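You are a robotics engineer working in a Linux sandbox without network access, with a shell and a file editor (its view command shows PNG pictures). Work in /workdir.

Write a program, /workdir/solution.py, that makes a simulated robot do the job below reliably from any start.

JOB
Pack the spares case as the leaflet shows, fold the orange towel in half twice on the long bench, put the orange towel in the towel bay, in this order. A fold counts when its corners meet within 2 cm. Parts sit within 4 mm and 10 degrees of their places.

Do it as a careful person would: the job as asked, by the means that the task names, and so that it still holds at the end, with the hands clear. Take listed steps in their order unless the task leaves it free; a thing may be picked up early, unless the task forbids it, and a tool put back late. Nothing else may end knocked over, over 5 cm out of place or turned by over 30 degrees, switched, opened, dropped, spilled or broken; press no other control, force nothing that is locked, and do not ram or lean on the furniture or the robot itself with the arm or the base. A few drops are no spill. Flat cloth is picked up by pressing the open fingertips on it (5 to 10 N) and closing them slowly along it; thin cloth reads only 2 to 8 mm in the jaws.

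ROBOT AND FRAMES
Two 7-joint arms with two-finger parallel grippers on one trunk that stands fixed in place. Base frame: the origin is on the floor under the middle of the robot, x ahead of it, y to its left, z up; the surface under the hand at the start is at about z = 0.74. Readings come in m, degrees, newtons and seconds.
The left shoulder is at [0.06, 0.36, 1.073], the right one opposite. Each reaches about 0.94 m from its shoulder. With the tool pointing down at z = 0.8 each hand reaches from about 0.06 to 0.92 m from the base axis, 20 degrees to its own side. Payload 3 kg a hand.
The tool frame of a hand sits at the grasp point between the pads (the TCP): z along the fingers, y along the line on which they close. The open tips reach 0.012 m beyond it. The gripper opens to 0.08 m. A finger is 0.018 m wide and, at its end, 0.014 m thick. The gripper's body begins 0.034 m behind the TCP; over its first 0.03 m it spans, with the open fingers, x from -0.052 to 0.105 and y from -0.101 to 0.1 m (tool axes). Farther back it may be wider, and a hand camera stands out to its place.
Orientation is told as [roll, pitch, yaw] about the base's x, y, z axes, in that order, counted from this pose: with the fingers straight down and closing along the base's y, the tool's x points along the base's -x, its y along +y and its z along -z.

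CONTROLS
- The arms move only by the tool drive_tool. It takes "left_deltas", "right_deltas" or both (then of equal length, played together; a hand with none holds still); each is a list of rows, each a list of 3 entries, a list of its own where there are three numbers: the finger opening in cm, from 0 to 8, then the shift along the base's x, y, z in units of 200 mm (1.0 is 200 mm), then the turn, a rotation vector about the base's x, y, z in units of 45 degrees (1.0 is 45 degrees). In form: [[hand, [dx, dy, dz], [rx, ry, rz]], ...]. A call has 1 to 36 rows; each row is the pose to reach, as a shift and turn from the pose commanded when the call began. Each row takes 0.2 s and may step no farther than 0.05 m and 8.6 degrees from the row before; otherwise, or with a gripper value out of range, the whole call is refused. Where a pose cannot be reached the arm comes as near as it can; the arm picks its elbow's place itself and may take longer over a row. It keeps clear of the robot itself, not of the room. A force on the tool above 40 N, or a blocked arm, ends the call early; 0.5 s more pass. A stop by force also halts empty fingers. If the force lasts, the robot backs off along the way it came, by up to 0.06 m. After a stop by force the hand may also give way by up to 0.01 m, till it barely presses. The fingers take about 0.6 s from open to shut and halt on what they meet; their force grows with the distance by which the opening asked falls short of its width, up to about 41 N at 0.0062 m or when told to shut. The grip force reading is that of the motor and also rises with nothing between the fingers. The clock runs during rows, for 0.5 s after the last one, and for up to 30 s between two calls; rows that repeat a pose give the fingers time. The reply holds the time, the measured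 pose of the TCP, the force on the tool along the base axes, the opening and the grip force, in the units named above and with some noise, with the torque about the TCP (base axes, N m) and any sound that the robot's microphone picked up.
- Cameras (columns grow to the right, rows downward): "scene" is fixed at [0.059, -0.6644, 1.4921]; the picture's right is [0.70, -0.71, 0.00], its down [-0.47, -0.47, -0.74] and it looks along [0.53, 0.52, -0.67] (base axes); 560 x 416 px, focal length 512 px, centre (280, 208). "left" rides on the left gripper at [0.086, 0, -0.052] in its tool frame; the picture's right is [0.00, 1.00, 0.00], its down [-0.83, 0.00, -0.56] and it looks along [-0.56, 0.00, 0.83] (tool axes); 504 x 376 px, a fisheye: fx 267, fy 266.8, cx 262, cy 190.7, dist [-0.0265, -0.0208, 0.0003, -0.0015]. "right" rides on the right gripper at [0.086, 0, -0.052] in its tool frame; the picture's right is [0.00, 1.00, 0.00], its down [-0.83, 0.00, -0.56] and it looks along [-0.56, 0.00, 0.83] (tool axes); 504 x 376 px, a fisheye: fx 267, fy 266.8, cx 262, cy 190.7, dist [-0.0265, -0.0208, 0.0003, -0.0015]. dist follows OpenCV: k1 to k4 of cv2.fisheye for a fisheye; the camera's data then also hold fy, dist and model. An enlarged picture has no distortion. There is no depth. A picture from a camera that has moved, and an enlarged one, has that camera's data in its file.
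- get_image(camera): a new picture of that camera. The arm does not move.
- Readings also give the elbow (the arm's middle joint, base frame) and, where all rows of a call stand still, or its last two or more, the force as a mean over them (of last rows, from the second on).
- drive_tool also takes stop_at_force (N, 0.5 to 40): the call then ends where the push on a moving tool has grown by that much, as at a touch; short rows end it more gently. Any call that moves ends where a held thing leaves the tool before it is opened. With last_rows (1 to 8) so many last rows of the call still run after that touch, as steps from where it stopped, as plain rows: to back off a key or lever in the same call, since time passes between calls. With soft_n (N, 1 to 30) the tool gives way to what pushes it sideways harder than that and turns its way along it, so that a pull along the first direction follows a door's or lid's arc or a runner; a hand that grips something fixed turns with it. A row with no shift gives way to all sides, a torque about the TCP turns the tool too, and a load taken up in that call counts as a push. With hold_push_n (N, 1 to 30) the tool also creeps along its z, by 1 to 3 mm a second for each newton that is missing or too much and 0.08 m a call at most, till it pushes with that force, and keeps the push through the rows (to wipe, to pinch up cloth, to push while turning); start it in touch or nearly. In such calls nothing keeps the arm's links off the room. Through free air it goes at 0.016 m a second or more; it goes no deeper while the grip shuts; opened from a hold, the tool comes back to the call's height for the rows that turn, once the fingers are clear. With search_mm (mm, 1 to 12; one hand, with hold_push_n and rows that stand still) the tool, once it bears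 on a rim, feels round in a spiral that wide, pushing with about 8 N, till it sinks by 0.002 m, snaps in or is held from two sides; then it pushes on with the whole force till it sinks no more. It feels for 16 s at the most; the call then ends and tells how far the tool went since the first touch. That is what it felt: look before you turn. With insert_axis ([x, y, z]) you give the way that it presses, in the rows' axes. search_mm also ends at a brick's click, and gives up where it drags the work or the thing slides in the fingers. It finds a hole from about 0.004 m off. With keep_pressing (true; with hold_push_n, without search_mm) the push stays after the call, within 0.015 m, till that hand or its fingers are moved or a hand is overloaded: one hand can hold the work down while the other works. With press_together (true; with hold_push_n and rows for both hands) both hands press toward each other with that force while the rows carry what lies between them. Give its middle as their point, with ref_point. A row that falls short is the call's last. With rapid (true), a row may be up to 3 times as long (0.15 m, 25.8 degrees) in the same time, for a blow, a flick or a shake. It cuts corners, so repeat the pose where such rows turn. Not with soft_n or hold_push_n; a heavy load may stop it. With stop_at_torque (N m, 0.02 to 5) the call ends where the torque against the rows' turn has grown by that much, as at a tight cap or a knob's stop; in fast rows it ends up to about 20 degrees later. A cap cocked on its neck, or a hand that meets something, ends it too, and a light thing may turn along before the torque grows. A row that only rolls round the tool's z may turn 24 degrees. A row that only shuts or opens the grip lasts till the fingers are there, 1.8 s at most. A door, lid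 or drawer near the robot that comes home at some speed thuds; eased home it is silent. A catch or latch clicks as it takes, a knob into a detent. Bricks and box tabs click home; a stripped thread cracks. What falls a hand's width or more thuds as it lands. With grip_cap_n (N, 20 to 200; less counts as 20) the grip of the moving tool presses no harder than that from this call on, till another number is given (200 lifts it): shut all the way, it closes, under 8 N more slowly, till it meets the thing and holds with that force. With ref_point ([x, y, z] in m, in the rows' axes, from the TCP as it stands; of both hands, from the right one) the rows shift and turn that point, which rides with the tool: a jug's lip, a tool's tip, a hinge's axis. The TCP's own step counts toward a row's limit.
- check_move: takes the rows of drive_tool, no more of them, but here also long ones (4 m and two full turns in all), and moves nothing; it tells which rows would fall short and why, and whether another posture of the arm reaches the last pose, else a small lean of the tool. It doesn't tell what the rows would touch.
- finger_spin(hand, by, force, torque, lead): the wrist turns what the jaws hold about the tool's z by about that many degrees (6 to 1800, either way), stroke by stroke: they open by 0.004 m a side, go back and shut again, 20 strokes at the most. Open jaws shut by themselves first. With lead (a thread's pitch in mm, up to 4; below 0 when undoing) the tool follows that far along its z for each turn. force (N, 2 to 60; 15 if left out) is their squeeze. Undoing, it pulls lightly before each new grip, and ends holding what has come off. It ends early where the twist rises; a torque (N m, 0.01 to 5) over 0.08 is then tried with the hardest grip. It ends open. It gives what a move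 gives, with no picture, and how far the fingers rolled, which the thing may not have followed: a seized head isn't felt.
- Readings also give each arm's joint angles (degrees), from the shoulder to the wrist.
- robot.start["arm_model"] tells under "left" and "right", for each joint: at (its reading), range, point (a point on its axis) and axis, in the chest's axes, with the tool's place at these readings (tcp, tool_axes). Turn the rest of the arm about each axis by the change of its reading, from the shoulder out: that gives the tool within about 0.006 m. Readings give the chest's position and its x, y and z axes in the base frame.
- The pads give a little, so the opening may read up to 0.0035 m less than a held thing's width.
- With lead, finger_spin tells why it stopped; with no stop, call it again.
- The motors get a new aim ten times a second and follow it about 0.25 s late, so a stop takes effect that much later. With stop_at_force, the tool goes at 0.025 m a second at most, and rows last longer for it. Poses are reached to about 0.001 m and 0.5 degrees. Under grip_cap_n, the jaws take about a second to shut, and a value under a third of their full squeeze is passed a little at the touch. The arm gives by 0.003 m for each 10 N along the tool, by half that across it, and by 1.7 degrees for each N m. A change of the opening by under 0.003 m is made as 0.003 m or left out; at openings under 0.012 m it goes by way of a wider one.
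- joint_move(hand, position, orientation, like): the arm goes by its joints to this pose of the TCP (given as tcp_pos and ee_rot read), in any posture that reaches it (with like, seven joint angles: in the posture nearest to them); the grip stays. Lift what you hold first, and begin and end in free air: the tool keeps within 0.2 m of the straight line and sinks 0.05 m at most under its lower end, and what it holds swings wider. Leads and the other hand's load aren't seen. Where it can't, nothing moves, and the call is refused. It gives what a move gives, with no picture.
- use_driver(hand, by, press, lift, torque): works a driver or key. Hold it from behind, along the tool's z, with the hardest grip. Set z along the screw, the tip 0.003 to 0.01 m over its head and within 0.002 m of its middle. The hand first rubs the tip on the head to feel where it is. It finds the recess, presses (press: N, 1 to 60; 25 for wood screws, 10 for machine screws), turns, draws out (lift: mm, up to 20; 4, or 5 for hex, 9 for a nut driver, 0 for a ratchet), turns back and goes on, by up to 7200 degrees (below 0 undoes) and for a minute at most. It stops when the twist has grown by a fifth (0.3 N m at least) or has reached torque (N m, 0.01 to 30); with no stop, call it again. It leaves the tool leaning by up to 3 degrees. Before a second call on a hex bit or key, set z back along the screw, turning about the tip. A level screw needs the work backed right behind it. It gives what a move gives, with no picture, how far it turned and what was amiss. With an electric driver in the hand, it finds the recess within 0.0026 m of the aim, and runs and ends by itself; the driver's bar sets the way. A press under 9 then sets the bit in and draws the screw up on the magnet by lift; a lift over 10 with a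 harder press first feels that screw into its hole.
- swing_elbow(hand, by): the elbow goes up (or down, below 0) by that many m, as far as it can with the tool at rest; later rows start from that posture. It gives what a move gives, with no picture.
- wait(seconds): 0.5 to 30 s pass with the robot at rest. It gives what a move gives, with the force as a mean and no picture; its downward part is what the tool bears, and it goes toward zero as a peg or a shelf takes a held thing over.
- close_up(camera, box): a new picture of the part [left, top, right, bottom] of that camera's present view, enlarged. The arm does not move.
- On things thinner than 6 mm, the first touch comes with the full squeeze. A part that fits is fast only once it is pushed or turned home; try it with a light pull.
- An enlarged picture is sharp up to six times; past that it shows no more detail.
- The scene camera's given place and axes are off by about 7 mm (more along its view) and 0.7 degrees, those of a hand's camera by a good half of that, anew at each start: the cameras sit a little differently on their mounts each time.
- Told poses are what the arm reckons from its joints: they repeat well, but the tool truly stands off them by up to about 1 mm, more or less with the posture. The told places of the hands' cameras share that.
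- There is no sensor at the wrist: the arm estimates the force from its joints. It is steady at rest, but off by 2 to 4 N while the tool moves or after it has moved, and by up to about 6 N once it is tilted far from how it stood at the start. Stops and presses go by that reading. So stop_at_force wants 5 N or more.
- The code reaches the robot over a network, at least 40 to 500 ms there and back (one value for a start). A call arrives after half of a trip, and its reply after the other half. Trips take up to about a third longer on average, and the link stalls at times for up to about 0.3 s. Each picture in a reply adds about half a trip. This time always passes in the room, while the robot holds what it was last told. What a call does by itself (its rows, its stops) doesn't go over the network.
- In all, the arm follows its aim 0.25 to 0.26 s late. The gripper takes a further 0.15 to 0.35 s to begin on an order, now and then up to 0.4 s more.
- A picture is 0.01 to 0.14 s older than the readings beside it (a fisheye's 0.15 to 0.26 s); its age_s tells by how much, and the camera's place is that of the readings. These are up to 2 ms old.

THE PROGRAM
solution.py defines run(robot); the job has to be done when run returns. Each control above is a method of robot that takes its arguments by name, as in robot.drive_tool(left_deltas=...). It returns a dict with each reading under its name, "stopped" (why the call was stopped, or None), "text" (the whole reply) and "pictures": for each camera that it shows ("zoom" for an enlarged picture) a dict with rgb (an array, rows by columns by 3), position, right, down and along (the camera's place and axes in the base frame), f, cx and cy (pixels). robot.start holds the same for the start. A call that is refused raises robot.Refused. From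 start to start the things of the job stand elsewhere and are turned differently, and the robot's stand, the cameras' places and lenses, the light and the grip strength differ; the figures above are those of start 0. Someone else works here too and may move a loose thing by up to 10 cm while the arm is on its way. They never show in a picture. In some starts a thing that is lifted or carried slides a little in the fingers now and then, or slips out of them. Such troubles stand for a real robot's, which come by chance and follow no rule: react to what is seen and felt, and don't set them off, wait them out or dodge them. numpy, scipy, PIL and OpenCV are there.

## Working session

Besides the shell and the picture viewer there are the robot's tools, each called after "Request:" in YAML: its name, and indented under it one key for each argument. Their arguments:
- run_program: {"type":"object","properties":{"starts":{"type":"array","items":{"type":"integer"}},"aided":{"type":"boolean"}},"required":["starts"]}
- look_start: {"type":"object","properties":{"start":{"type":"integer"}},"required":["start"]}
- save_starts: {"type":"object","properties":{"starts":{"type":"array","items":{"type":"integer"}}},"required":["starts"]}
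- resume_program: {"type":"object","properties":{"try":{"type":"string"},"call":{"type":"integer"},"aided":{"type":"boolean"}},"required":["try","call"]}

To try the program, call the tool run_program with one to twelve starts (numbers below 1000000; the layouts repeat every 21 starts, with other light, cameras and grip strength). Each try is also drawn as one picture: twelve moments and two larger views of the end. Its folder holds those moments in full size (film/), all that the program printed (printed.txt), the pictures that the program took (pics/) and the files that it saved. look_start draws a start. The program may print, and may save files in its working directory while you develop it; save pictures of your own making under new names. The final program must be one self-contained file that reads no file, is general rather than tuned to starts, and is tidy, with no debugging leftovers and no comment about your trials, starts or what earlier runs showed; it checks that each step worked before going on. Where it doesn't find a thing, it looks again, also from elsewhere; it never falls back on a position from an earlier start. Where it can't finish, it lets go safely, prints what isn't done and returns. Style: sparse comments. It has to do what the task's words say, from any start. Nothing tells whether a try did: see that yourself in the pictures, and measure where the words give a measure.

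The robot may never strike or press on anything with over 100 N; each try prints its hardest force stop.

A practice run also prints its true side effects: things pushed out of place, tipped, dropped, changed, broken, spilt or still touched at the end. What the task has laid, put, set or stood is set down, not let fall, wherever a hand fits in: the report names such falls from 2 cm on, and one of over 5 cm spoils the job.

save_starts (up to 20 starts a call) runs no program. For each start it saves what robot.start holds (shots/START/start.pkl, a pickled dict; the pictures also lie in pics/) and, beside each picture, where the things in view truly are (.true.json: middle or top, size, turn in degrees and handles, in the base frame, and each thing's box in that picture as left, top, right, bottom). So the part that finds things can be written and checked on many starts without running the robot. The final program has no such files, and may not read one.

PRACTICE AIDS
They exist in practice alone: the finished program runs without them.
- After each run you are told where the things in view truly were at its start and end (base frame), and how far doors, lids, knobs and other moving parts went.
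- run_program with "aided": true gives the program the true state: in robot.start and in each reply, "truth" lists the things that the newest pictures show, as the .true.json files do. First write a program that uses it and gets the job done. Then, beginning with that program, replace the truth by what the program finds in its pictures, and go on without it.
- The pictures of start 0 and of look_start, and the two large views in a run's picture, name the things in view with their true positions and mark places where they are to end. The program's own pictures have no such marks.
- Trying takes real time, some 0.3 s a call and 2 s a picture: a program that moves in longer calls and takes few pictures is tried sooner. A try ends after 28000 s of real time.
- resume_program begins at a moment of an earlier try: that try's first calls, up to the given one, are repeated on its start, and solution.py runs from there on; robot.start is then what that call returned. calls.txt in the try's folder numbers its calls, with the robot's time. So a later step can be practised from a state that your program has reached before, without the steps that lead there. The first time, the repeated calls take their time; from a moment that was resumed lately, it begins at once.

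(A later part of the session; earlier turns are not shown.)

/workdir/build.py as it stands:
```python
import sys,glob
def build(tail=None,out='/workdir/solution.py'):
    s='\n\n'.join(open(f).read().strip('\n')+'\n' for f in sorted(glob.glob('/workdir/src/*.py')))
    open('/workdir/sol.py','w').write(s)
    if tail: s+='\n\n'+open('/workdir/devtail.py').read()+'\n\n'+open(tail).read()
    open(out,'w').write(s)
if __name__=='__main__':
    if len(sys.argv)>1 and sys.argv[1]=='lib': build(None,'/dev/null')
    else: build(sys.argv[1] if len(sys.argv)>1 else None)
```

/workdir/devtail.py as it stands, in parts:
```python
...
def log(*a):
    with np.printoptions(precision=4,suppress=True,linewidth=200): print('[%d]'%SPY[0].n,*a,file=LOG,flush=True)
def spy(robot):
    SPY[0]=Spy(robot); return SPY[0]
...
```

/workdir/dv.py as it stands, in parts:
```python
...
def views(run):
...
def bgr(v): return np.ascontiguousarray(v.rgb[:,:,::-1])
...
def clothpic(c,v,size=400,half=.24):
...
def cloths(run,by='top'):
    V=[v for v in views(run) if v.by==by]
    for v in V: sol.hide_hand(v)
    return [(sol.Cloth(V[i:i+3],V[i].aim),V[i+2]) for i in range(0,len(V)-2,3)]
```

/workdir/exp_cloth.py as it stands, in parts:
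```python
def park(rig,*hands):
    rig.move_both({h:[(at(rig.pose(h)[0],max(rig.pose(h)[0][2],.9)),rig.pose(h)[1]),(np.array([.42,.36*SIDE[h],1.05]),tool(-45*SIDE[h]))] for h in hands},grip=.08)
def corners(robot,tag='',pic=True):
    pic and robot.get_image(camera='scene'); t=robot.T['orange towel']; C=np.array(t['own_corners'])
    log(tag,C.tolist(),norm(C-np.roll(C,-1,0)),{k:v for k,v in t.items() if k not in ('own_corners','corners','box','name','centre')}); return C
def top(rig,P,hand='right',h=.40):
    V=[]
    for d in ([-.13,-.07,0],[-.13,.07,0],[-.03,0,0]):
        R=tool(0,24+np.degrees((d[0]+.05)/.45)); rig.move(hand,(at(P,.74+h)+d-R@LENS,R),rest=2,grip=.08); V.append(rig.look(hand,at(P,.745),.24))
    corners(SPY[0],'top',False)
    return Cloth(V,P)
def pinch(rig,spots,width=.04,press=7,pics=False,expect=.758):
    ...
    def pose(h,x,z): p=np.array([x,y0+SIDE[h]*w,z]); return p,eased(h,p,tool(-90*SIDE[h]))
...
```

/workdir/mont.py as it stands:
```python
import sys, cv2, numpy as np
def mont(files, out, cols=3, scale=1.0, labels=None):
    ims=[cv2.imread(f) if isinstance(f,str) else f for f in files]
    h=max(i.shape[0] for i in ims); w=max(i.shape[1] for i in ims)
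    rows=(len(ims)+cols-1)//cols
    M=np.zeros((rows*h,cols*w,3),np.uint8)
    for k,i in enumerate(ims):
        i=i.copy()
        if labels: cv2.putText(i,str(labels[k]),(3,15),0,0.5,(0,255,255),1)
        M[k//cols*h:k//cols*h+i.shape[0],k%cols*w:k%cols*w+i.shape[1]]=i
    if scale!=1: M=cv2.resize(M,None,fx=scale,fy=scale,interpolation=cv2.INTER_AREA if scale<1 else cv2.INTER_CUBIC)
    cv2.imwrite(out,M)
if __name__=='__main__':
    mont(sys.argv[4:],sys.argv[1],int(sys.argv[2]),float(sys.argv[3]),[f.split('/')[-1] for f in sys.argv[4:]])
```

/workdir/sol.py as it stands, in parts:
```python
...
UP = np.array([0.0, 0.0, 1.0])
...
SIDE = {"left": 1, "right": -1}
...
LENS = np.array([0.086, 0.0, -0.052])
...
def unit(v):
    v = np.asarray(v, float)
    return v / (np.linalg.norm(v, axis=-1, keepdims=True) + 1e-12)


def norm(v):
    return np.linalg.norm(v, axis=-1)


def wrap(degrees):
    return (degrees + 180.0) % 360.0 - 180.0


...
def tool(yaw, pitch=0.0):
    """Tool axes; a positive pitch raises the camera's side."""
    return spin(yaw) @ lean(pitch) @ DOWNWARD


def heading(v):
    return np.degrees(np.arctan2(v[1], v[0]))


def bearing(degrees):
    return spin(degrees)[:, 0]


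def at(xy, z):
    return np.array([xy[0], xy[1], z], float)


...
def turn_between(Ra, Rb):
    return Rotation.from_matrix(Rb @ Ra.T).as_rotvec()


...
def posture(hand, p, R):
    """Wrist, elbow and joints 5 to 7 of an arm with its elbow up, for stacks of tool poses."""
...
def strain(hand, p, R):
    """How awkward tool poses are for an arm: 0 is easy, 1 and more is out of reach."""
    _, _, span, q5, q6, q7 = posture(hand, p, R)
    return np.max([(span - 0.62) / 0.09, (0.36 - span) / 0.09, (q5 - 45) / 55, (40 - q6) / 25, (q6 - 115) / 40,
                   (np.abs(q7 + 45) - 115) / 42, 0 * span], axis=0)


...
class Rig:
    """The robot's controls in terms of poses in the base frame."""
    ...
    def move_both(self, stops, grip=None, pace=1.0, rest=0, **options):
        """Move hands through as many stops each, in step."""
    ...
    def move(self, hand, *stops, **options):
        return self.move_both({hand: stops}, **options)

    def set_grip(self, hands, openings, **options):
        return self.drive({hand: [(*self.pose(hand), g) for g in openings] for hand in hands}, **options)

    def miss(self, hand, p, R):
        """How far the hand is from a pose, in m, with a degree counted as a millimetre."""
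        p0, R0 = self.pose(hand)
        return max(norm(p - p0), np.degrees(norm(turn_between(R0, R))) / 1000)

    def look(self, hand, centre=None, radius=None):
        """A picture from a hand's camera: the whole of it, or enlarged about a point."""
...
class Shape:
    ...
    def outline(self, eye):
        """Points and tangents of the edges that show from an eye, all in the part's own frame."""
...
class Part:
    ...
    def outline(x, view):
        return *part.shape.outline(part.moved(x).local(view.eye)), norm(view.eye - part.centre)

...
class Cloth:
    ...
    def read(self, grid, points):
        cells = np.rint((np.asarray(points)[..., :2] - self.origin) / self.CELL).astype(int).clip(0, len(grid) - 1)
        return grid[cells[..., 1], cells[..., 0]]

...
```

```bash
cd /workdir && cat > tmp/show.py <<'EOF'
import sys; sys.path.insert(0,'/workdir')
from dv import *
run=glob.glob('/workdir/runs/'+sys.argv[1]+'*')[0]; n=int(sys.argv[2]) if len(sys.argv)>2 else 300
ims=[]
for c,v in cloths(run): p=clothpic(c,v,n,.18); ims+=[p[:,:n],p[:,n:]]
ims+=[cv2.resize(bgr(v) if v.shape[0]>400 else bgr(v)[:,64:440],(n,n)) for v in views(run) if v.by!='top']
mont(ims,'/workdir/tmp/m.png',6,1)
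EOF
sed -E 's/ +/ /g' runs/016_start7/log.txt | cut -c1-200; python3 tmp/show.py 016
```

```text
[9] top [[0.729, 0.082, 0.743], [0.731, -0.185, 0.745], [0.464, -0.194, 0.743], [0.465, 0.084, 0.743]] [0.267 0.2672 0.278 0.264 ] {'top_z': 0.749, 'lies_open': 0.97}
[10] [[ 0.46 0.085 0.74 ]
 [ 0.46 -0.19 0.74 ]
 [ 0.735 -0.19 0.74 ]
 [ 0.735 0.085 0.74 ]]
[14] pinch left [0.5975 0.065 0.74 ] 0.7569 [0.5986 0.0643 0.756 ] 0.0054
[17] pinch right [ 0.5975 -0.17 0.74 ] 0.757 [ 0.5985 -0.17 0.756 ] 0.0044
[18] lifted [(0.0054, 5.5), (0.0044, 27.2)]
[22] hang [[0.605, 0.089, 0.776], [0.613, -0.187, 0.777], [0.605, -0.189, 0.776], [0.598, 0.084, 0.779]] [0.2761 0.0083 0.2731 0.0091] {'top_z': 0.913, 'lies_open': 0.1}
[25] down [[0.547, 0.086, 0.749], [0.541, -0.19, 0.753], [0.534, -0.193, 0.743], [0.535, 0.085, 0.743]] [0.2761 0.0126 0.278 0.0135] {'top_z': 0.779, 'lies_open': 0.47}
[35] top [[0.547, 0.086, 0.749], [0.541, -0.19, 0.753], [0.534, -0.193, 0.743], [0.535, 0.085, 0.743]] [0.2761 0.0126 0.278 0.0135] {'top_z': 0.775, 'lies_open': 0.51}
[35] [[ 0.4043 -0.1881 0.74 ]
 [ 0.5466 -0.1937 0.74 ]
 [ 0.5578 0.088 0.74 ]
 [ 0.4155 0.0937 0.74 ]]
[39] pinch right [ 0.481 -0.05 0.74 ] 0.7604 [ 0.4821 -0.048 0.7592] 0.0082
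[40] lifted [(0.0082, 26.0)]
[43] hang [[0.58, 0.02, 0.801], [0.637, 0.01, 0.771], [0.633, 0.008, 0.753], [0.597, 0.005, 0.791]] [0.0652 0.0185 0.0524 0.0248] {'top_z': 0.918, 'lies_open': 0.11}
[46] down [[0.513, 0.027, 0.743], [0.572, 0.02, 0.752], [0.584, 0.012, 0.743], [0.524, 0.0, 0.742]] [0.0601 0.017 0.0612 0.0292] {'top_z': 0.792, 'lies_open': 0.28}
[56] top [[0.513, 0.027, 0.743], [0.572, 0.021, 0.752], [0.584, 0.012, 0.743], [0.524, 0.0, 0.742]] [0.06 0.0175 0.0612 0.0292] {'top_z': 0.779, 'lies_open': 0.3}
```

View /workdir/tmp/m.png

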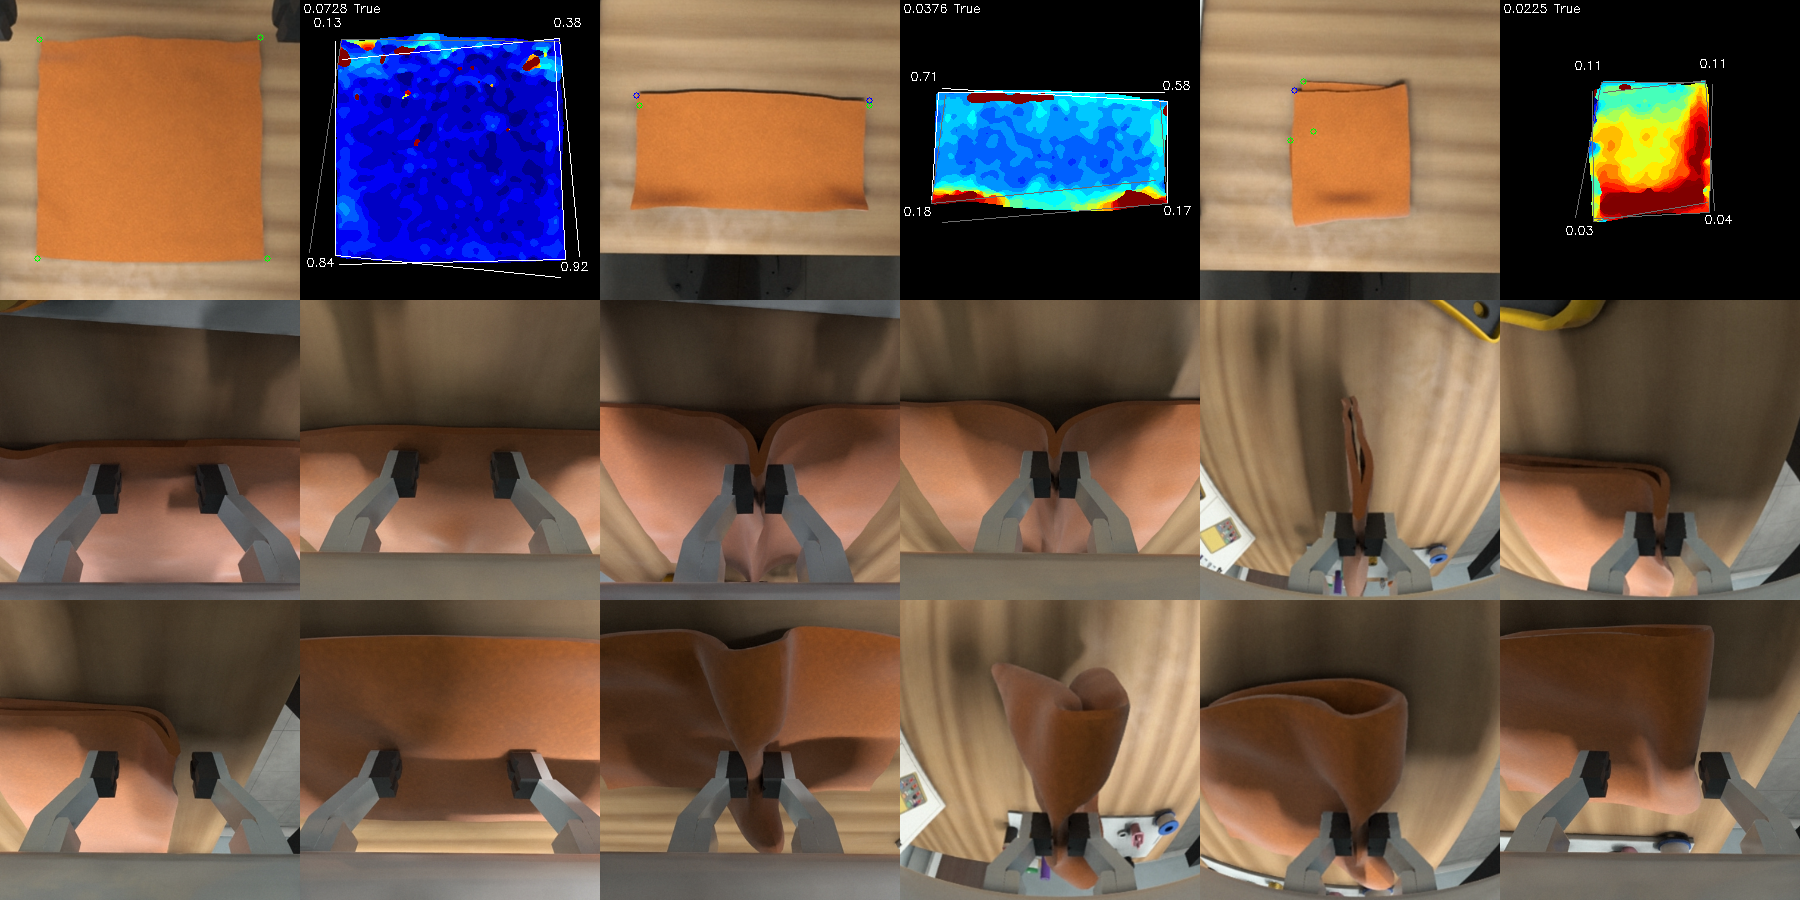

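```bash
cd /workdir
cat > exp_t5.py <<'EOF'
exec(open('/workdir/exp_cloth.py').read())
def rect(c):
    B=cv2.boxPoints(cv2.minAreaRect(np.float32(c.outline[:,:2]))); return np.c_[B,[.74]*4]
def run(robot):
    robot=spy(robot); rig=Rig(robot); x0,y0=.36,-.05
    P=np.array([.52,y0,.74]); c=top(rig,P); park(rig,'right')
    B=rect(c); M=(B+np.roll(B,1,0))/2; A,Bm=M[M[:,0].argmax()],M[M[:,0].argmin()]; a=unit(Bm-A); log(B)
    for name,(L,Rr) in (('left far',(A,Bm)),('left near',(Bm,A))):
        a=unit(Rr-L); spots={'left':(L+.022*a,tool(heading(a),-22)),'right':(Rr-.022*a,tool(heading(-a),-22))}
        log(name,[(strain(h,at(p,.76),R),posture(h,at(p,.76),R)[2:]) for h,(p,R) in spots.items()])
    L,Rr=Bm,A; a=unit(Rr-L); spots={'left':(L+.022*a,tool(heading(a),-22)),'right':(Rr-.022*a,tool(heading(-a),-22))}
    rig.move_both({h:[(at(p,.92)-.08*SIDE[h]*a+[0,.1*SIDE[h],0],R)] for h,(p,R) in spots.items()})
    if not pinch(rig,spots,width=.05,pics=True,expect=.766): return
    C=at((L+Rr)/2,0); w=norm(L-Rr)/2-.022
    def two(*pts,**k): rig.move_both({h:[(at(q,z)+SIDE[h]*w*bearing(y),tool(y+90+90*SIDE[h],-22)) for q,z,y in pts] for h in SIDE},**k)
    y=heading(-a); two((C,.915,y),*[(C,.915,y+wrap(90-y)*t) for t in (.25,.5,.75)],([.64,y0],.915,90),rest=4); corners(robot,'hang'); rig.look('right')
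    two(*[([.64-d,y0],z,90) for d,z in ((0,.9),(.04,.865),(.09,.845),(.17,.785))],rest=2); corners(robot,'down'); rig.look('right')
    rig.set_grip(SIDE,[.02,.03,.04,.05,.05]); rig.look('right',rig.pose('right')[0],.06); park(rig,'left','right')
    c=top(rig,P); B=rect(c); C=B.mean(0); park(rig,'right')
    if not pinch(rig,{'right':(C,tool(0))},width=.08,press=10,pics=True,expect=.775): return
    rig.move('right',(at(C,.88),tool(0)),rest=2); corners(robot,'carried'); rig.look('right')
    bay=np.array([.645,-.457]); R=tool(-27); rig.move('right',(at(bay,.88),R),(at(bay,.785),R),rest=2); rig.look('right')
    rig.move('right',(at(bay,.76),R),stop_at_force=6,pace=.3); log(rig.pose('right')[0])
    rig.set_grip(['right'],[.03,.04,.05,.06,.07,.08,.08]); rig.look('right'); rig.move('right',(at(bay,.9),R))
    V=[]; R=tool(0,24); rig.move('right',(at(bay,1.04)-[.05,0,0]-R@LENS,R),rest=2); rig.look('right',at(bay,.75),.13); corners(robot,'end',False)
EOF
python3 build.py exp_t5.py; grep -n "" runs/016_start7/calls.txt | sed -n 76,84p
```

```text
76:76 132.4 s get_image
77:77 135.0 s drive_tool
78:78 135.0 s get_image
79:79 135.1 s get_image
80:80 142.3 s drive_tool
81:81 142.4 s close_up
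82:82 145.0 s drive_tool
83:83 147.5 s drive_tool
84:84 147.6 s close_up
```

Request:
resume_program:
  try: "016_start7"
  call: 82
  aided: true

```text
start 7: the program ran to its end; ended at 232 s after 54 calls; force stops 0; side effects: none; picture: runs/017_start7/film.png
truly, at the start (base frame, m): yellow spares case middle [0.571, -0.421, 0.755], turned -117.0 degrees; green grease pot middle [0.684, 0.308, 0.761], turned -99.0 degrees; orange seal pot middle [0.506, 0.265, 0.768], turned -94.0 degrees; blue line spool middle [0.422, 0.157, 0.761], turned 94.0 degrees; teal defog bottle middle [0.619, 0.189, 0.782], turned -141.0 degrees; marker beacon middle [0.703, 0.179, 0.779], turned -102.0 degrees; black valve stopper middle [0.46, 0.306, 0.763], turned -53.0 degrees; brass valve insert middle [0.567, 0.159, 0.76], turned -150.0 degrees; pink mouthpiece middle [0.479, 0.177, 0.767], turned -74.0 degrees; purple torch battery middle [0.644, 0.259, 0.78], turned 147.0 degrees; inflator nipple middle [0.528, 0.328, 0.761], turned -59.0 degrees; orange towel middle [0.635, -0.009, 0.758], its own corners [[0.614, -0.065, 0.743], [0.534, -0.005, 0.755], [0.586, 0.084, 0.752], [0.774, -0.081, 0.743]], 41% lying open; long bench top [0.749, -0.59, 0.74], turned -90.0 degrees; towel bay top [0.645, -0.457, 0.745], turned -117.0 degrees; spares board middle [0.556, 0.223, 0.748], turned -94.0 degrees
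truly, at the end (base frame, m): yellow spares case middle [0.571, -0.421, 0.755], turned -117.0 degrees; green grease pot middle [0.684, 0.308, 0.761], turned -99.0 degrees; orange seal pot middle [0.506, 0.265, 0.768], turned -94.0 degrees; blue line spool middle [0.422, 0.157, 0.761], turned 94.0 degrees; teal defog bottle middle [0.619, 0.189, 0.782], turned -141.0 degrees; marker beacon middle [0.703, 0.179, 0.779], turned -102.0 degrees; black valve stopper middle [0.46, 0.306, 0.763], turned -53.0 degrees; brass valve insert middle [0.567, 0.159, 0.76], turned -150.0 degrees; pink mouthpiece middle [0.479, 0.177, 0.767], turned -74.0 degrees; purple torch battery middle [0.644, 0.259, 0.78], turned 147.0 degrees; inflator nipple middle [0.528, 0.328, 0.761], turned -59.0 degrees; orange towel middle [0.643, -0.456, 0.766], its own corners [[0.684, -0.52, 0.748], [0.6, -0.499, 0.748], [0.631, -0.487, 0.748], [0.68, -0.503, 0.747]], 22% lying open; long bench top [0.749, -0.59, 0.74], turned -90.0 degrees; towel bay top [0.645, -0.457, 0.745], turned -117.0 degrees; spares board middle [0.556, 0.223, 0.748], turned -94.0 degrees
```

```bash
cd /workdir && sed -E 's/ +/ /g; s/np.float64//g; s/([0-9]\.[0-9]{4})[0-9]+/\1/g' runs/017_start7/log.txt | cut -c1-200; grep "out of reach" runs/017_start7/drive.txt | cut -c1-500; python3 tmp/show.py 017
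```

```text
[9] top [[0.547, 0.086, 0.749], [0.541, -0.19, 0.753], [0.534, -0.193, 0.743], [0.535, 0.085, 0.743]] [0.2761 0.0126 0.278 0.0135] {'top_z': 0.775, 'lies_open': 0.51}
[10] [[ 0.4056 -0.1879 0.74 ]
 [ 0.546 -0.1936 0.74 ]
 [ 0.5574 0.0869 0.74 ]
 [ 0.4171 0.0926 0.74 ]]
[10] left far [((0.0), ((0.6119), (14.9202), (59.6641), (-154.0284))), ((1.3307), ((0.4298), (90.3015), (13.2290), (125.8898)))]
[10] left near [((0.9833), ((0.4745), (71.5827), (15.4150), (111.1140))), ((0.0), ((0.5522), (15.0043), (52.5367), (-158.6444)))]
[15] pinch left [ 0.4333 -0.0485 0.74 ] 0.7615 [ 0.4342 -0.049 0.7606] 0.0044
[18] pinch right [ 0.5297 -0.0525 0.74 ] 0.7627 [ 0.5286 -0.0518 0.7605] 0.0085
[19] lifted [(0.0044, 26.8), (0.0078, 14.4)]
[23] hang [[0.581, -0.114, 0.787], [0.513, -0.127, 0.803], [0.514, -0.112, 0.788], [0.574, -0.107, 0.78]] [0.0711 0.0212 0.0607 0.0121] {'top_z': 0.918, 'lies_open': 0.17}
[26] down [[0.615, -0.101, 0.781], [0.543, -0.12, 0.794], [0.541, -0.105, 0.779], [0.609, -0.094, 0.774]] [0.0756 0.0213 0.0691 0.0116] {'top_z': 0.916, 'lies_open': 0.16}
[36] top [[0.615, -0.118, 0.747], [0.563, -0.147, 0.745], [0.556, -0.126, 0.743], [0.609, -0.11, 0.743]] [0.0596 0.0222 0.0554 0.0108] {'top_z': 0.782, 'lies_open': 0.22}
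[41] pinch right [ 0.5679 -0.0562 0.74 ] 0.7758 [ 0.569 -0.0561 0.7697] 0.017
[42] lifted [(0.0163, 26.5)]
[45] carried [[0.616, -0.091, 0.818], [0.553, -0.076, 0.798], [0.569, -0.074, 0.807], [0.604, -0.078, 0.816]] [0.0678 0.0185 0.0364 0.0178] {'top_z': 0.904, 'lies_open': 0.14}
[49] [ 0.6454 -0.4567 0.7817]
[54] end [[0.684, -0.52, 0.748], [0.6, -0.499, 0.748], [0.631, -0.487, 0.748], [0.68, -0.503, 0.747]] [0.0866 0.0332 0.0516 0.0175] {'top_z': 0.793, 'lies_open': 0.22}
22 183.8 [('l', 23, [0.5307, -0.0056, 0.9159], [-0.3, -21.8, -76.2], [1.9, -3.0, -1.3], 0.0041, 27.4, [-120.6, -17.4, 157.9, 125.9, 46.2, 27.7, -76.6]), ('r', 23, [0.5709, -0.0954, 0.9151], [0.0, -21.5, 101.2], [-5.7, 4.8, -0.4], 0.0071, 12.7, [47.7, 17.8, -25.0, 122.6, 42.5, 44.5, -108.9])] {}  ['left hand out of reach, approached as far as the arm can: row 17 (row 17: the arm would meet the other arm; short by 0.022 m and 3.0 degrees)']
25 186.2 [('l', 12, [0.5447, -0.0061, 0.9139], [-0.1, -22.1, -77.6], [5.2, -6.2, -1.9], 0.0041, 27.5, [-122.0, -19.3, 158.1, 123.3, 46.9, 29.2, -79.0]), ('r', 12, [0.5923, -0.0941, 0.9092], [0.0, -21.8, 97.9], [-7.2, 7.5, -2.0], 0.0071, 12.2, [-10.7, 22.6, 34.6, 121.6, 14.9, 35.2, -88.5])] {}  ['left hand out of reach, approached as far as the arm can: row 1 (row 1: the arm would meet the other arm; short by 0.023 m and 3.0 degrees)']
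```

View /workdir/tmp/m.png

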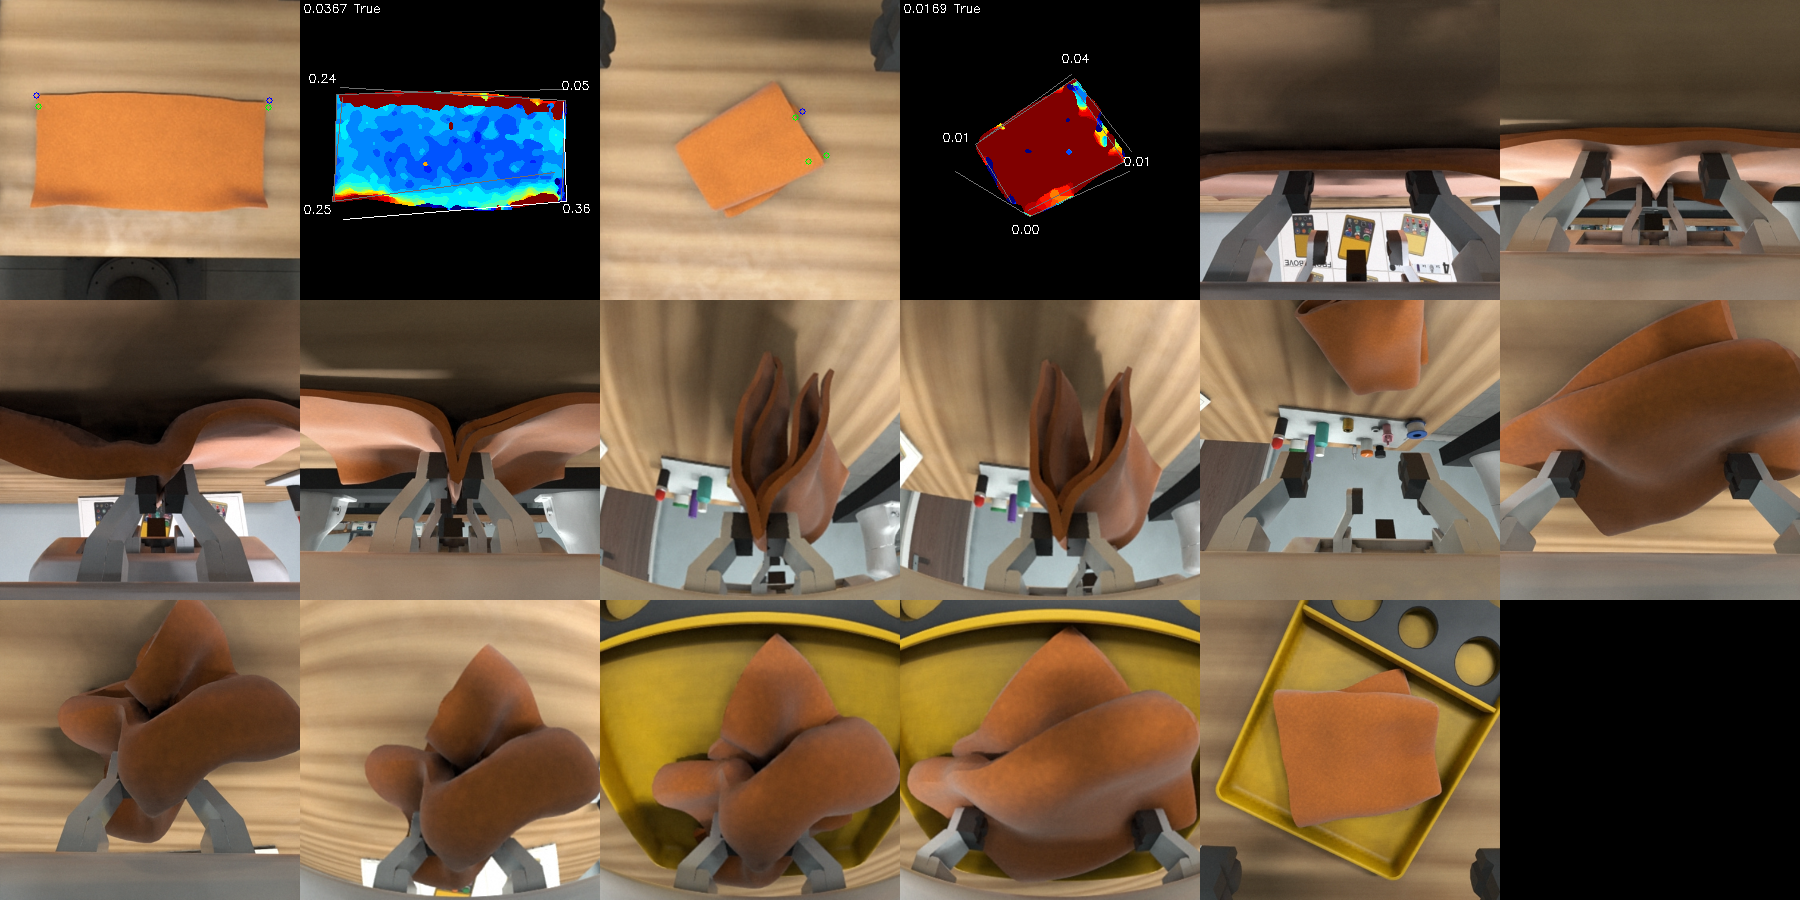

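```bash
cd /workdir
cat > exp_t6.py <<'EOF'
import re
def run(robot):
    robot=spy(robot); rig=Rig(robot)
    for C in ([.55,-.05,.77],[.62,-.12,.9],[.45,0,.77]):
      C=np.array(C)
      for y in (90,60,45,120,135):
        out=[]
        for pitch in (0,-15,-25,-33):
            def pose(h,w): return C+SIDE[h]*w*bearing(y),tool(y+90+90*SIDE[h],pitch)
            if pitch==0: rig.move_both({h:[(pose(h,.14)[0]+.1*UP,pose(h,.14)[1])] for h in SIDE},grip=.04)
            W=np.r_[.13,np.arange(.1,.0175,-.0025)]
            D={}
            for h in SIDE:
                p0,R0=rig.pose(h); D[h+'_deltas']=[[4,((pose(h,w)[0]-p0)/.2).tolist(),(np.degrees(turn_between(R0,pose(h,w)[1]))/45).tolist()] for w in W]
            t=robot.check_move(**D)['text']; m=re.search(r'row (\d+): ([^;]*)',t)
            if y==90 and pitch==0: log(t[:900])
            out.append((pitch,round(2*W[int(m.group(1))-2],3),m.group(2)[-22:]) if m else (pitch,None))
        log(C,y,out)
EOF
python3 build.py exp_t6.py
```

```text
(no output)
```

Request:
run_program:
  starts: [7]
  aided: true

```text
start 7: the program ran to its end; ended at 28 s after 75 calls; force stops 0; side effects: none; picture: runs/018_start7/film.png
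truly, at the start (base frame, m): yellow spares case middle [0.571, -0.421, 0.755], turned -117.0 degrees; green grease pot middle [0.684, 0.308, 0.761], turned -99.0 degrees; orange seal pot middle [0.506, 0.265, 0.768], turned -94.0 degrees; blue line spool middle [0.422, 0.157, 0.761], turned 94.0 degrees; teal defog bottle middle [0.619, 0.189, 0.782], turned -141.0 degrees; marker beacon middle [0.703, 0.179, 0.779], turned -102.0 degrees; black valve stopper middle [0.46, 0.306, 0.763], turned -53.0 degrees; brass valve insert middle [0.567, 0.159, 0.76], turned -150.0 degrees; pink mouthpiece middle [0.479, 0.177, 0.767], turned -74.0 degrees; purple torch battery middle [0.644, 0.259, 0.78], turned 147.0 degrees; inflator nipple middle [0.528, 0.328, 0.761], turned -59.0 degrees; orange towel middle [0.635, -0.009, 0.758], its own corners [[0.614, -0.065, 0.743], [0.534, -0.005, 0.755], [0.586, 0.084, 0.752], [0.774, -0.081, 0.743]], 41% lying open; long bench top [0.749, -0.59, 0.74], turned -90.0 degrees; towel bay top [0.645, -0.457, 0.745], turned -117.0 degrees; spares board middle [0.556, 0.223, 0.748], turned -94.0 degrees
truly, at the end (base frame, m): yellow spares case middle [0.571, -0.421, 0.755], turned -117.0 degrees; green grease pot middle [0.684, 0.308, 0.761], turned -99.0 degrees; orange seal pot middle [0.506, 0.265, 0.768], turned -94.0 degrees; blue line spool middle [0.422, 0.157, 0.761], turned 94.0 degrees; teal defog bottle middle [0.619, 0.189, 0.782], turned -141.0 degrees; marker beacon middle [0.703, 0.179, 0.779], turned -102.0 degrees; black valve stopper middle [0.46, 0.306, 0.763], turned -53.0 degrees; brass valve insert middle [0.567, 0.159, 0.76], turned -150.0 degrees; pink mouthpiece middle [0.479, 0.177, 0.767], turned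 -74.0 degrees; purple torch battery middle [0.644, 0.259, 0.78], turned 147.0 degrees; inflator nipple middle [0.528, 0.328, 0.761], turned -59.0 degrees; orange towel middle [0.635, -0.009, 0.758], its own corners [[0.614, -0.065, 0.743], [0.534, -0.005, 0.755], [0.586, 0.084, 0.752], [0.774, -0.081, 0.743]], 41% lying open; long bench top [0.749, -0.59, 0.74], turned -90.0 degrees; towel bay top [0.645, -0.457, 0.745], turned -117.0 degrees; spares board middle [0.556, 0.223, 0.748], turned -94.0 degrees; spares leaflet middle [0.961, -0.053, 0.873], turned -78.0 degrees
```

```bash
cd /workdir && sed -E 's/ +/ /g; s/np.float64//g' runs/018_start7/log.txt | cut -c1-600 | head -40
```

```text
[2] every row is in reach
[5] [ 0.55 -0.05 0.77] 90 [(0, None), (-15, None), (-25, None), (-33, None)]
[10] [ 0.55 -0.05 0.77] 60 [(0, None), (-15, None), (-25, None), (-33, None)]
[15] [ 0.55 -0.05 0.77] 45 [(0, None), (-15, None), (-25, None), (-33, None)]
[20] [ 0.55 -0.05 0.77] 120 [(0, None), (-15, None), (-25, None), (-33, None)]
[25] [ 0.55 -0.05 0.77] 135 [(0, None), (-15, None), (-25, None), (-33, None)]
[27] every row is in reach
[30] [ 0.62 -0.12 0.9 ] 90 [(0, None), (-15, None), (-25, None), (-33, None)]
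[35] [ 0.62 -0.12 0.9 ] 60 [(0, None), (-15, None), (-25, None), (-33, None)]
[40] [ 0.62 -0.12 0.9 ] 45 [(0, None), (-15, None), (-25, None), (-33, None)]
[45] [ 0.62 -0.12 0.9 ] 120 [(0, None), (-15, None), (-25, None), (-33, None)]
[50] [ 0.62 -0.12 0.9 ] 135 [(0, None), (-15, None), (-25, None), (-33, None)]
[52] every row is in reach
[55] [0.45 0. 0.77] 90 [(0, None), (-15, None), (-25, None), (-33, None)]
[60] [0.45 0. 0.77] 60 [(0, None), (-15, None), (-25, None), (-33, None)]
[65] [0.45 0. 0.77] 45 [(0, None), (-15, None), (-25, None), (-33, None)]
[70] [0.45 0. 0.77] 120 [(0, None), (-15, None), (-25, None), (-33, None)]
[75] [0.45 0. 0.77] 135 [(0, None), (-15, None), (-25, None), (-33, None)]
```

```bash
cd /workdir && cat > exp_t6.py <<'EOF'
import re
def run(robot):
    robot=spy(robot); rig=Rig(robot); rec=[]
    for C in ([.55,-.05,.82],[.62,-.12,.9]):
      C=np.array(C)
      for y in (90,45,10,135,170):
        out=[]
        for pitch in (0,-15,-25,-33):
            def pose(h,w): return C+SIDE[h]*w*bearing(y),tool(y+90+90*SIDE[h],pitch)
            rig.move_both({'left':[pose('left',.05)],'right':[(pose('right',.17)[0]+[0,-.08,0],pose('right',.17)[1])]},grip=.04)
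            W=np.r_[.2,np.arange(.18,-.03,-.0075)]; h='right'
            p0,R0=rig.pose(h); D={h+'_deltas':[[4,((pose(h,w)[0]-p0)/.2).tolist(),(np.degrees(turn_between(R0,pose(h,w)[1]))/45).tolist()] for w in W]}
            t=robot.check_move(**D)['text']; m=re.search(r'row (\d+): ([^;]*)',t)
            if y==90 and pitch==0: log(t[:500])
            out.append((pitch,round(.05+W[int(m.group(1))-2],3),m.group(2)[-9:],round(rig.miss('left',*pose('left',.05)),3)) if m else (pitch,None))
        log(C,y,out)
EOF
python3 build.py exp_t6.py
```

```text
(no output)
```

Request:
run_program:
  starts: [7]
  aided: true

```text
start 7: the program ran to its end; ended at 63 s after 80 calls; force stops 0; side effects: none; picture: runs/019_start7/film.png
truly, at the start (base frame, m): yellow spares case middle [0.571, -0.421, 0.755], turned -117.0 degrees; green grease pot middle [0.684, 0.308, 0.761], turned -99.0 degrees; orange seal pot middle [0.506, 0.265, 0.768], turned -94.0 degrees; blue line spool middle [0.422, 0.157, 0.761], turned 94.0 degrees; teal defog bottle middle [0.619, 0.189, 0.782], turned -141.0 degrees; marker beacon middle [0.703, 0.179, 0.779], turned -102.0 degrees; black valve stopper middle [0.46, 0.306, 0.763], turned -53.0 degrees; brass valve insert middle [0.567, 0.159, 0.76], turned -150.0 degrees; pink mouthpiece middle [0.479, 0.177, 0.767], turned -74.0 degrees; purple torch battery middle [0.644, 0.259, 0.78], turned 147.0 degrees; inflator nipple middle [0.528, 0.328, 0.761], turned -59.0 degrees; orange towel middle [0.635, -0.009, 0.758], its own corners [[0.614, -0.065, 0.743], [0.534, -0.005, 0.755], [0.586, 0.084, 0.752], [0.774, -0.081, 0.743]], 41% lying open; long bench top [0.749, -0.59, 0.74], turned -90.0 degrees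; towel bay top [0.645, -0.457, 0.745], turned -117.0 degrees; spares board middle [0.556, 0.223, 0.748], turned -94.0 degrees
truly, at the end (base frame, m): yellow spares case middle [0.571, -0.421, 0.755], turned -117.0 degrees; green grease pot middle [0.684, 0.308, 0.761], turned -99.0 degrees; orange seal pot middle [0.506, 0.265, 0.768], turned -94.0 degrees; blue line spool middle [0.422, 0.157, 0.761], turned 94.0 degrees; teal defog bottle middle [0.619, 0.189, 0.782], turned -141.0 degrees; marker beacon middle [0.703, 0.179, 0.779], turned -102.0 degrees; black valve stopper middle [0.46, 0.306, 0.763], turned -53.0 degrees; brass valve insert middle [0.567, 0.159, 0.76], turned -150.0 degrees; pink mouthpiece middle [0.479, 0.177, 0.767], turned -74.0 degrees; purple torch battery middle [0.644, 0.259, 0.78], turned 147.0 degrees; inflator nipple middle [0.528, 0.328, 0.761], turned -59.0 degrees; orange towel middle [0.635, -0.009, 0.758], its own corners [[0.614, -0.065, 0.743], [0.534, -0.005, 0.755], [0.586, 0.084, 0.752], [0.774, -0.081, 0.743]], 41% lying open; long bench top [0.749, -0.59, 0.74], turned -90.0 degrees; towel bay top [0.645, -0.457, 0.745], turned -117.0 degrees; spares leaflet middle [0.961, -0.053, 0.873], turned -78.0 degrees; spares board middle [0.556, 0.223, 0.748], turned -94.0 degrees
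```

```bash
cd /workdir && sed -E 's/ +/ /g; s/np.float64//g' runs/019_start7/log.txt | cut -c1-500 | head -40; sed -E 's/np.float64//g' runs/019_start7/drive.txt | python3 -c "
import sys,re
for l in list(sys.stdin)[::3]: print(re.findall(r'(\[[-\d., ]{30,}\])\)',l), l[-100:-1] if 'reach' in l else '')"
```

```text
[2] right hand would fall short: row 21, 22, 23, 24, 25, 26, 27, 28, 29 (row 21: the arm would meet the other arm; short by 0.007 m and 0.0 degrees; no clear posture reaches the last pose from here; it does with the tool turned by [21.0, 21.0, 0.0] degrees about the base axes)
[8] [ 0.55 -0.05 0.82] 90 [(0, (0.095), 'other arm', (0.001)), (-15, None), (-25, None), (-33, None)]
[16] [ 0.55 -0.05 0.82] 45 [(0, (0.102), 'other arm', (0.0)), (-15, (0.035), 'other arm', (0.0)), (-25, None), (-33, (0.027), 'shoulder)', (0.001))]
[24] [ 0.55 -0.05 0.82] 10 [(0, (0.192), 'other arm', (0.001)), (-15, (0.095), 'other arm', (0.001)), (-25, None), (-33, None)]
[32] [ 0.55 -0.05 0.82] 135 [(0, (0.027), 'shoulder)', (0.035)), (-15, (0.027), 'shoulder)', (0.036)), (-25, (0.027), 'shoulder)', (0.038)), (-33, (0.027), 'shoulder)', (0.041))]
[40] [ 0.55 -0.05 0.82] 170 [(0, (0.027), 'shoulder)', (0.055)), (-15, (0.027), 'shoulder)', (0.05)), (-25, (0.027), 'shoulder)', (0.053)), (-33, (0.027), 'shoulder)', (0.057))]
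[42] right hand would fall short: row 1, 2, 3, 4, 5, 6, 7, 8, 9, 10, 11, 12, 13, 14, 15, 16, 17, 18, 19, 20, 21, 22, 23, 24, 25, 26, 27, 28, 29 (row 1: joint 7 at its end (1 is at the shoulder); short by 0.128 m and 114.0 degrees; another posture of the arm reaches the last pose)
[48] [ 0.62 -0.12 0.9 ] 90 [(0, (0.027), 'shoulder)', (0.131)), (-15, (0.027), 'shoulder)', (0.124)), (-25, (0.027), 'shoulder)', (0.117)), (-33, (0.027), 'shoulder)', (0.111))]
[56] [ 0.62 -0.12 0.9 ] 45 [(0, (0.027), 'shoulder)', (0.136)), (-15, (0.027), 'shoulder)', (0.13)), (-25, (0.027), 'shoulder)', (0.124)), (-33, (0.027), 'shoulder)', (0.119))]
[64] [ 0.62 -0.12 0.9 ] 10 [(0, (0.2), 'other arm', (0.136)), (-15, (0.177), 'other arm', (0.13)), (-25, (0.155), 'other arm', (0.125)), (-33, None)]
[72] [ 0.62 -0.12 0.9 ] 135 [(0, (0.095), 'other arm', (0.001)), (-15, None), (-25, None), (-33, None)]
[80] [ 0.62 -0.12 0.9 ] 170 [(0, (0.215), 'other arm', (0.001)), (-15, (0.027), 'stretched', (0.001)), (-25, (0.027), 'stretched', (0.001)), (-33, (0.027), 'stretched', (0.004))]
['[16.7, 33.8, 19.8, 113.6, -18.9, 35.8, -41.6]', '[0.8, 18.3, 5.6, 138.4, -3.8, 23.3, -80.7]'] 
['[-16.9, 45.2, 48.0, 124.9, -2.9, 9.9, -69.4]', '[-33.5, 24.4, 33.3, 135.3, 39.7, 31.7, -127.9]'] 
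['[-6.9, 50.7, 42.7, 99.5, -11.0, 47.9, -101.3]', '[-55.5, 34.6, 73.4, 163.2, 49.2, -24.9, -86.8]'] 
['[3.6, 54.7, 39.8, 85.6, -24.3, 61.9, -123.1]', '[75.8, 11.2, -45.1, 165.6, -19.8, -8.0, 42.2]'] 
['[-10.6, 52.1, 53.2, 105.6, -42.7, 53.9, -16.8]', '[89.6, 67.4, -73.4, 127.4, 87.8, 57.3, 118.7]'] can: row 24 (row 24: joint 7 at its end (1 is at the shoulder); short by 0.008 m and 6.0 degrees)']
['[-12.0, 48.7, 52.1, 111.6, -46.8, 44.6, -6.1]', '[90.7, 71.3, -75.3, 127.2, 90.7, 61.0, 118.5]'] m can: row 1 (row 1: joint 7 at its end (1 is at the shoulder); short by 0.006 m and 6.0 degrees)']
['[-8.4, 45.3, 48.6, 113.4, -46.4, 41.3, 9.4]', '[90.7, 71.3, -75.3, 127.2, 90.7, 61.0, 118.5]'] m can: row 1 (row 1: joint 7 at its end (1 is at the shoulder); short by 0.015 m and 5.0 degrees)']
['[-9.2, 45.7, 49.4, 112.7, -46.1, 41.4, 6.8]', '[90.7, 71.3, -75.3, 127.2, 90.7, 61.0, 118.5]'] rm can: row 1 (row 1: joint 7 at its end (1 is at the shoulder); short by 0.01 m and 7.0 degrees)']
['[-10.4, 47.5, 51.3, 110.1, -45.8, 42.3, -1.4]', '[90.7, 71.3, -75.3, 127.2, 90.6, 61.0, 118.5]'] m can: row 1 (row 1: joint 7 at its end (1 is at the shoulder); short by 0.007 m and 8.0 degrees)']
['[-12.5, 51.5, 54.8, 106.2, -45.9, 46.2, -12.4]', '[90.7, 71.3, -75.3, 127.3, 90.6, 61.0, 118.4]'] m can: row 1 (row 1: joint 7 at its end (1 is at the shoulder); short by 0.007 m and 7.0 degrees)']
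['[-13.7, 57.5, 59.9, 100.7, -50.6, 53.6, -21.6]', '[90.7, 71.3, -75.3, 127.3, 90.6, 61.0, 118.5]'] m can: row 1 (row 1: joint 7 at its end (1 is at the shoulder); short by 0.006 m and 8.0 degrees)']
['[-15.0, 57.0, 65.8, 102.5, -68.3, 50.0, 32.5]', '[30.2, 47.5, -40.4, 82.6, 40.4, 74.8, -154.5]'] 
['[-2.6, 57.5, 61.8, 88.6, -54.0, 67.4, 60.3]', '[13.6, 44.9, -4.8, 76.8, 4.0, 58.6, -162.0]'] 
['[-2.8, 46.1, 54.3, 105.1, -83.2, 45.8, 86.9]', '[8.5, 73.1, -0.9, 23.6, 7.1, 101.5, -161.5]'] ched as far as the arm can: row 1 (row 1: the arm is stretched; short by 0.001 m and 7.0 degrees)']
```

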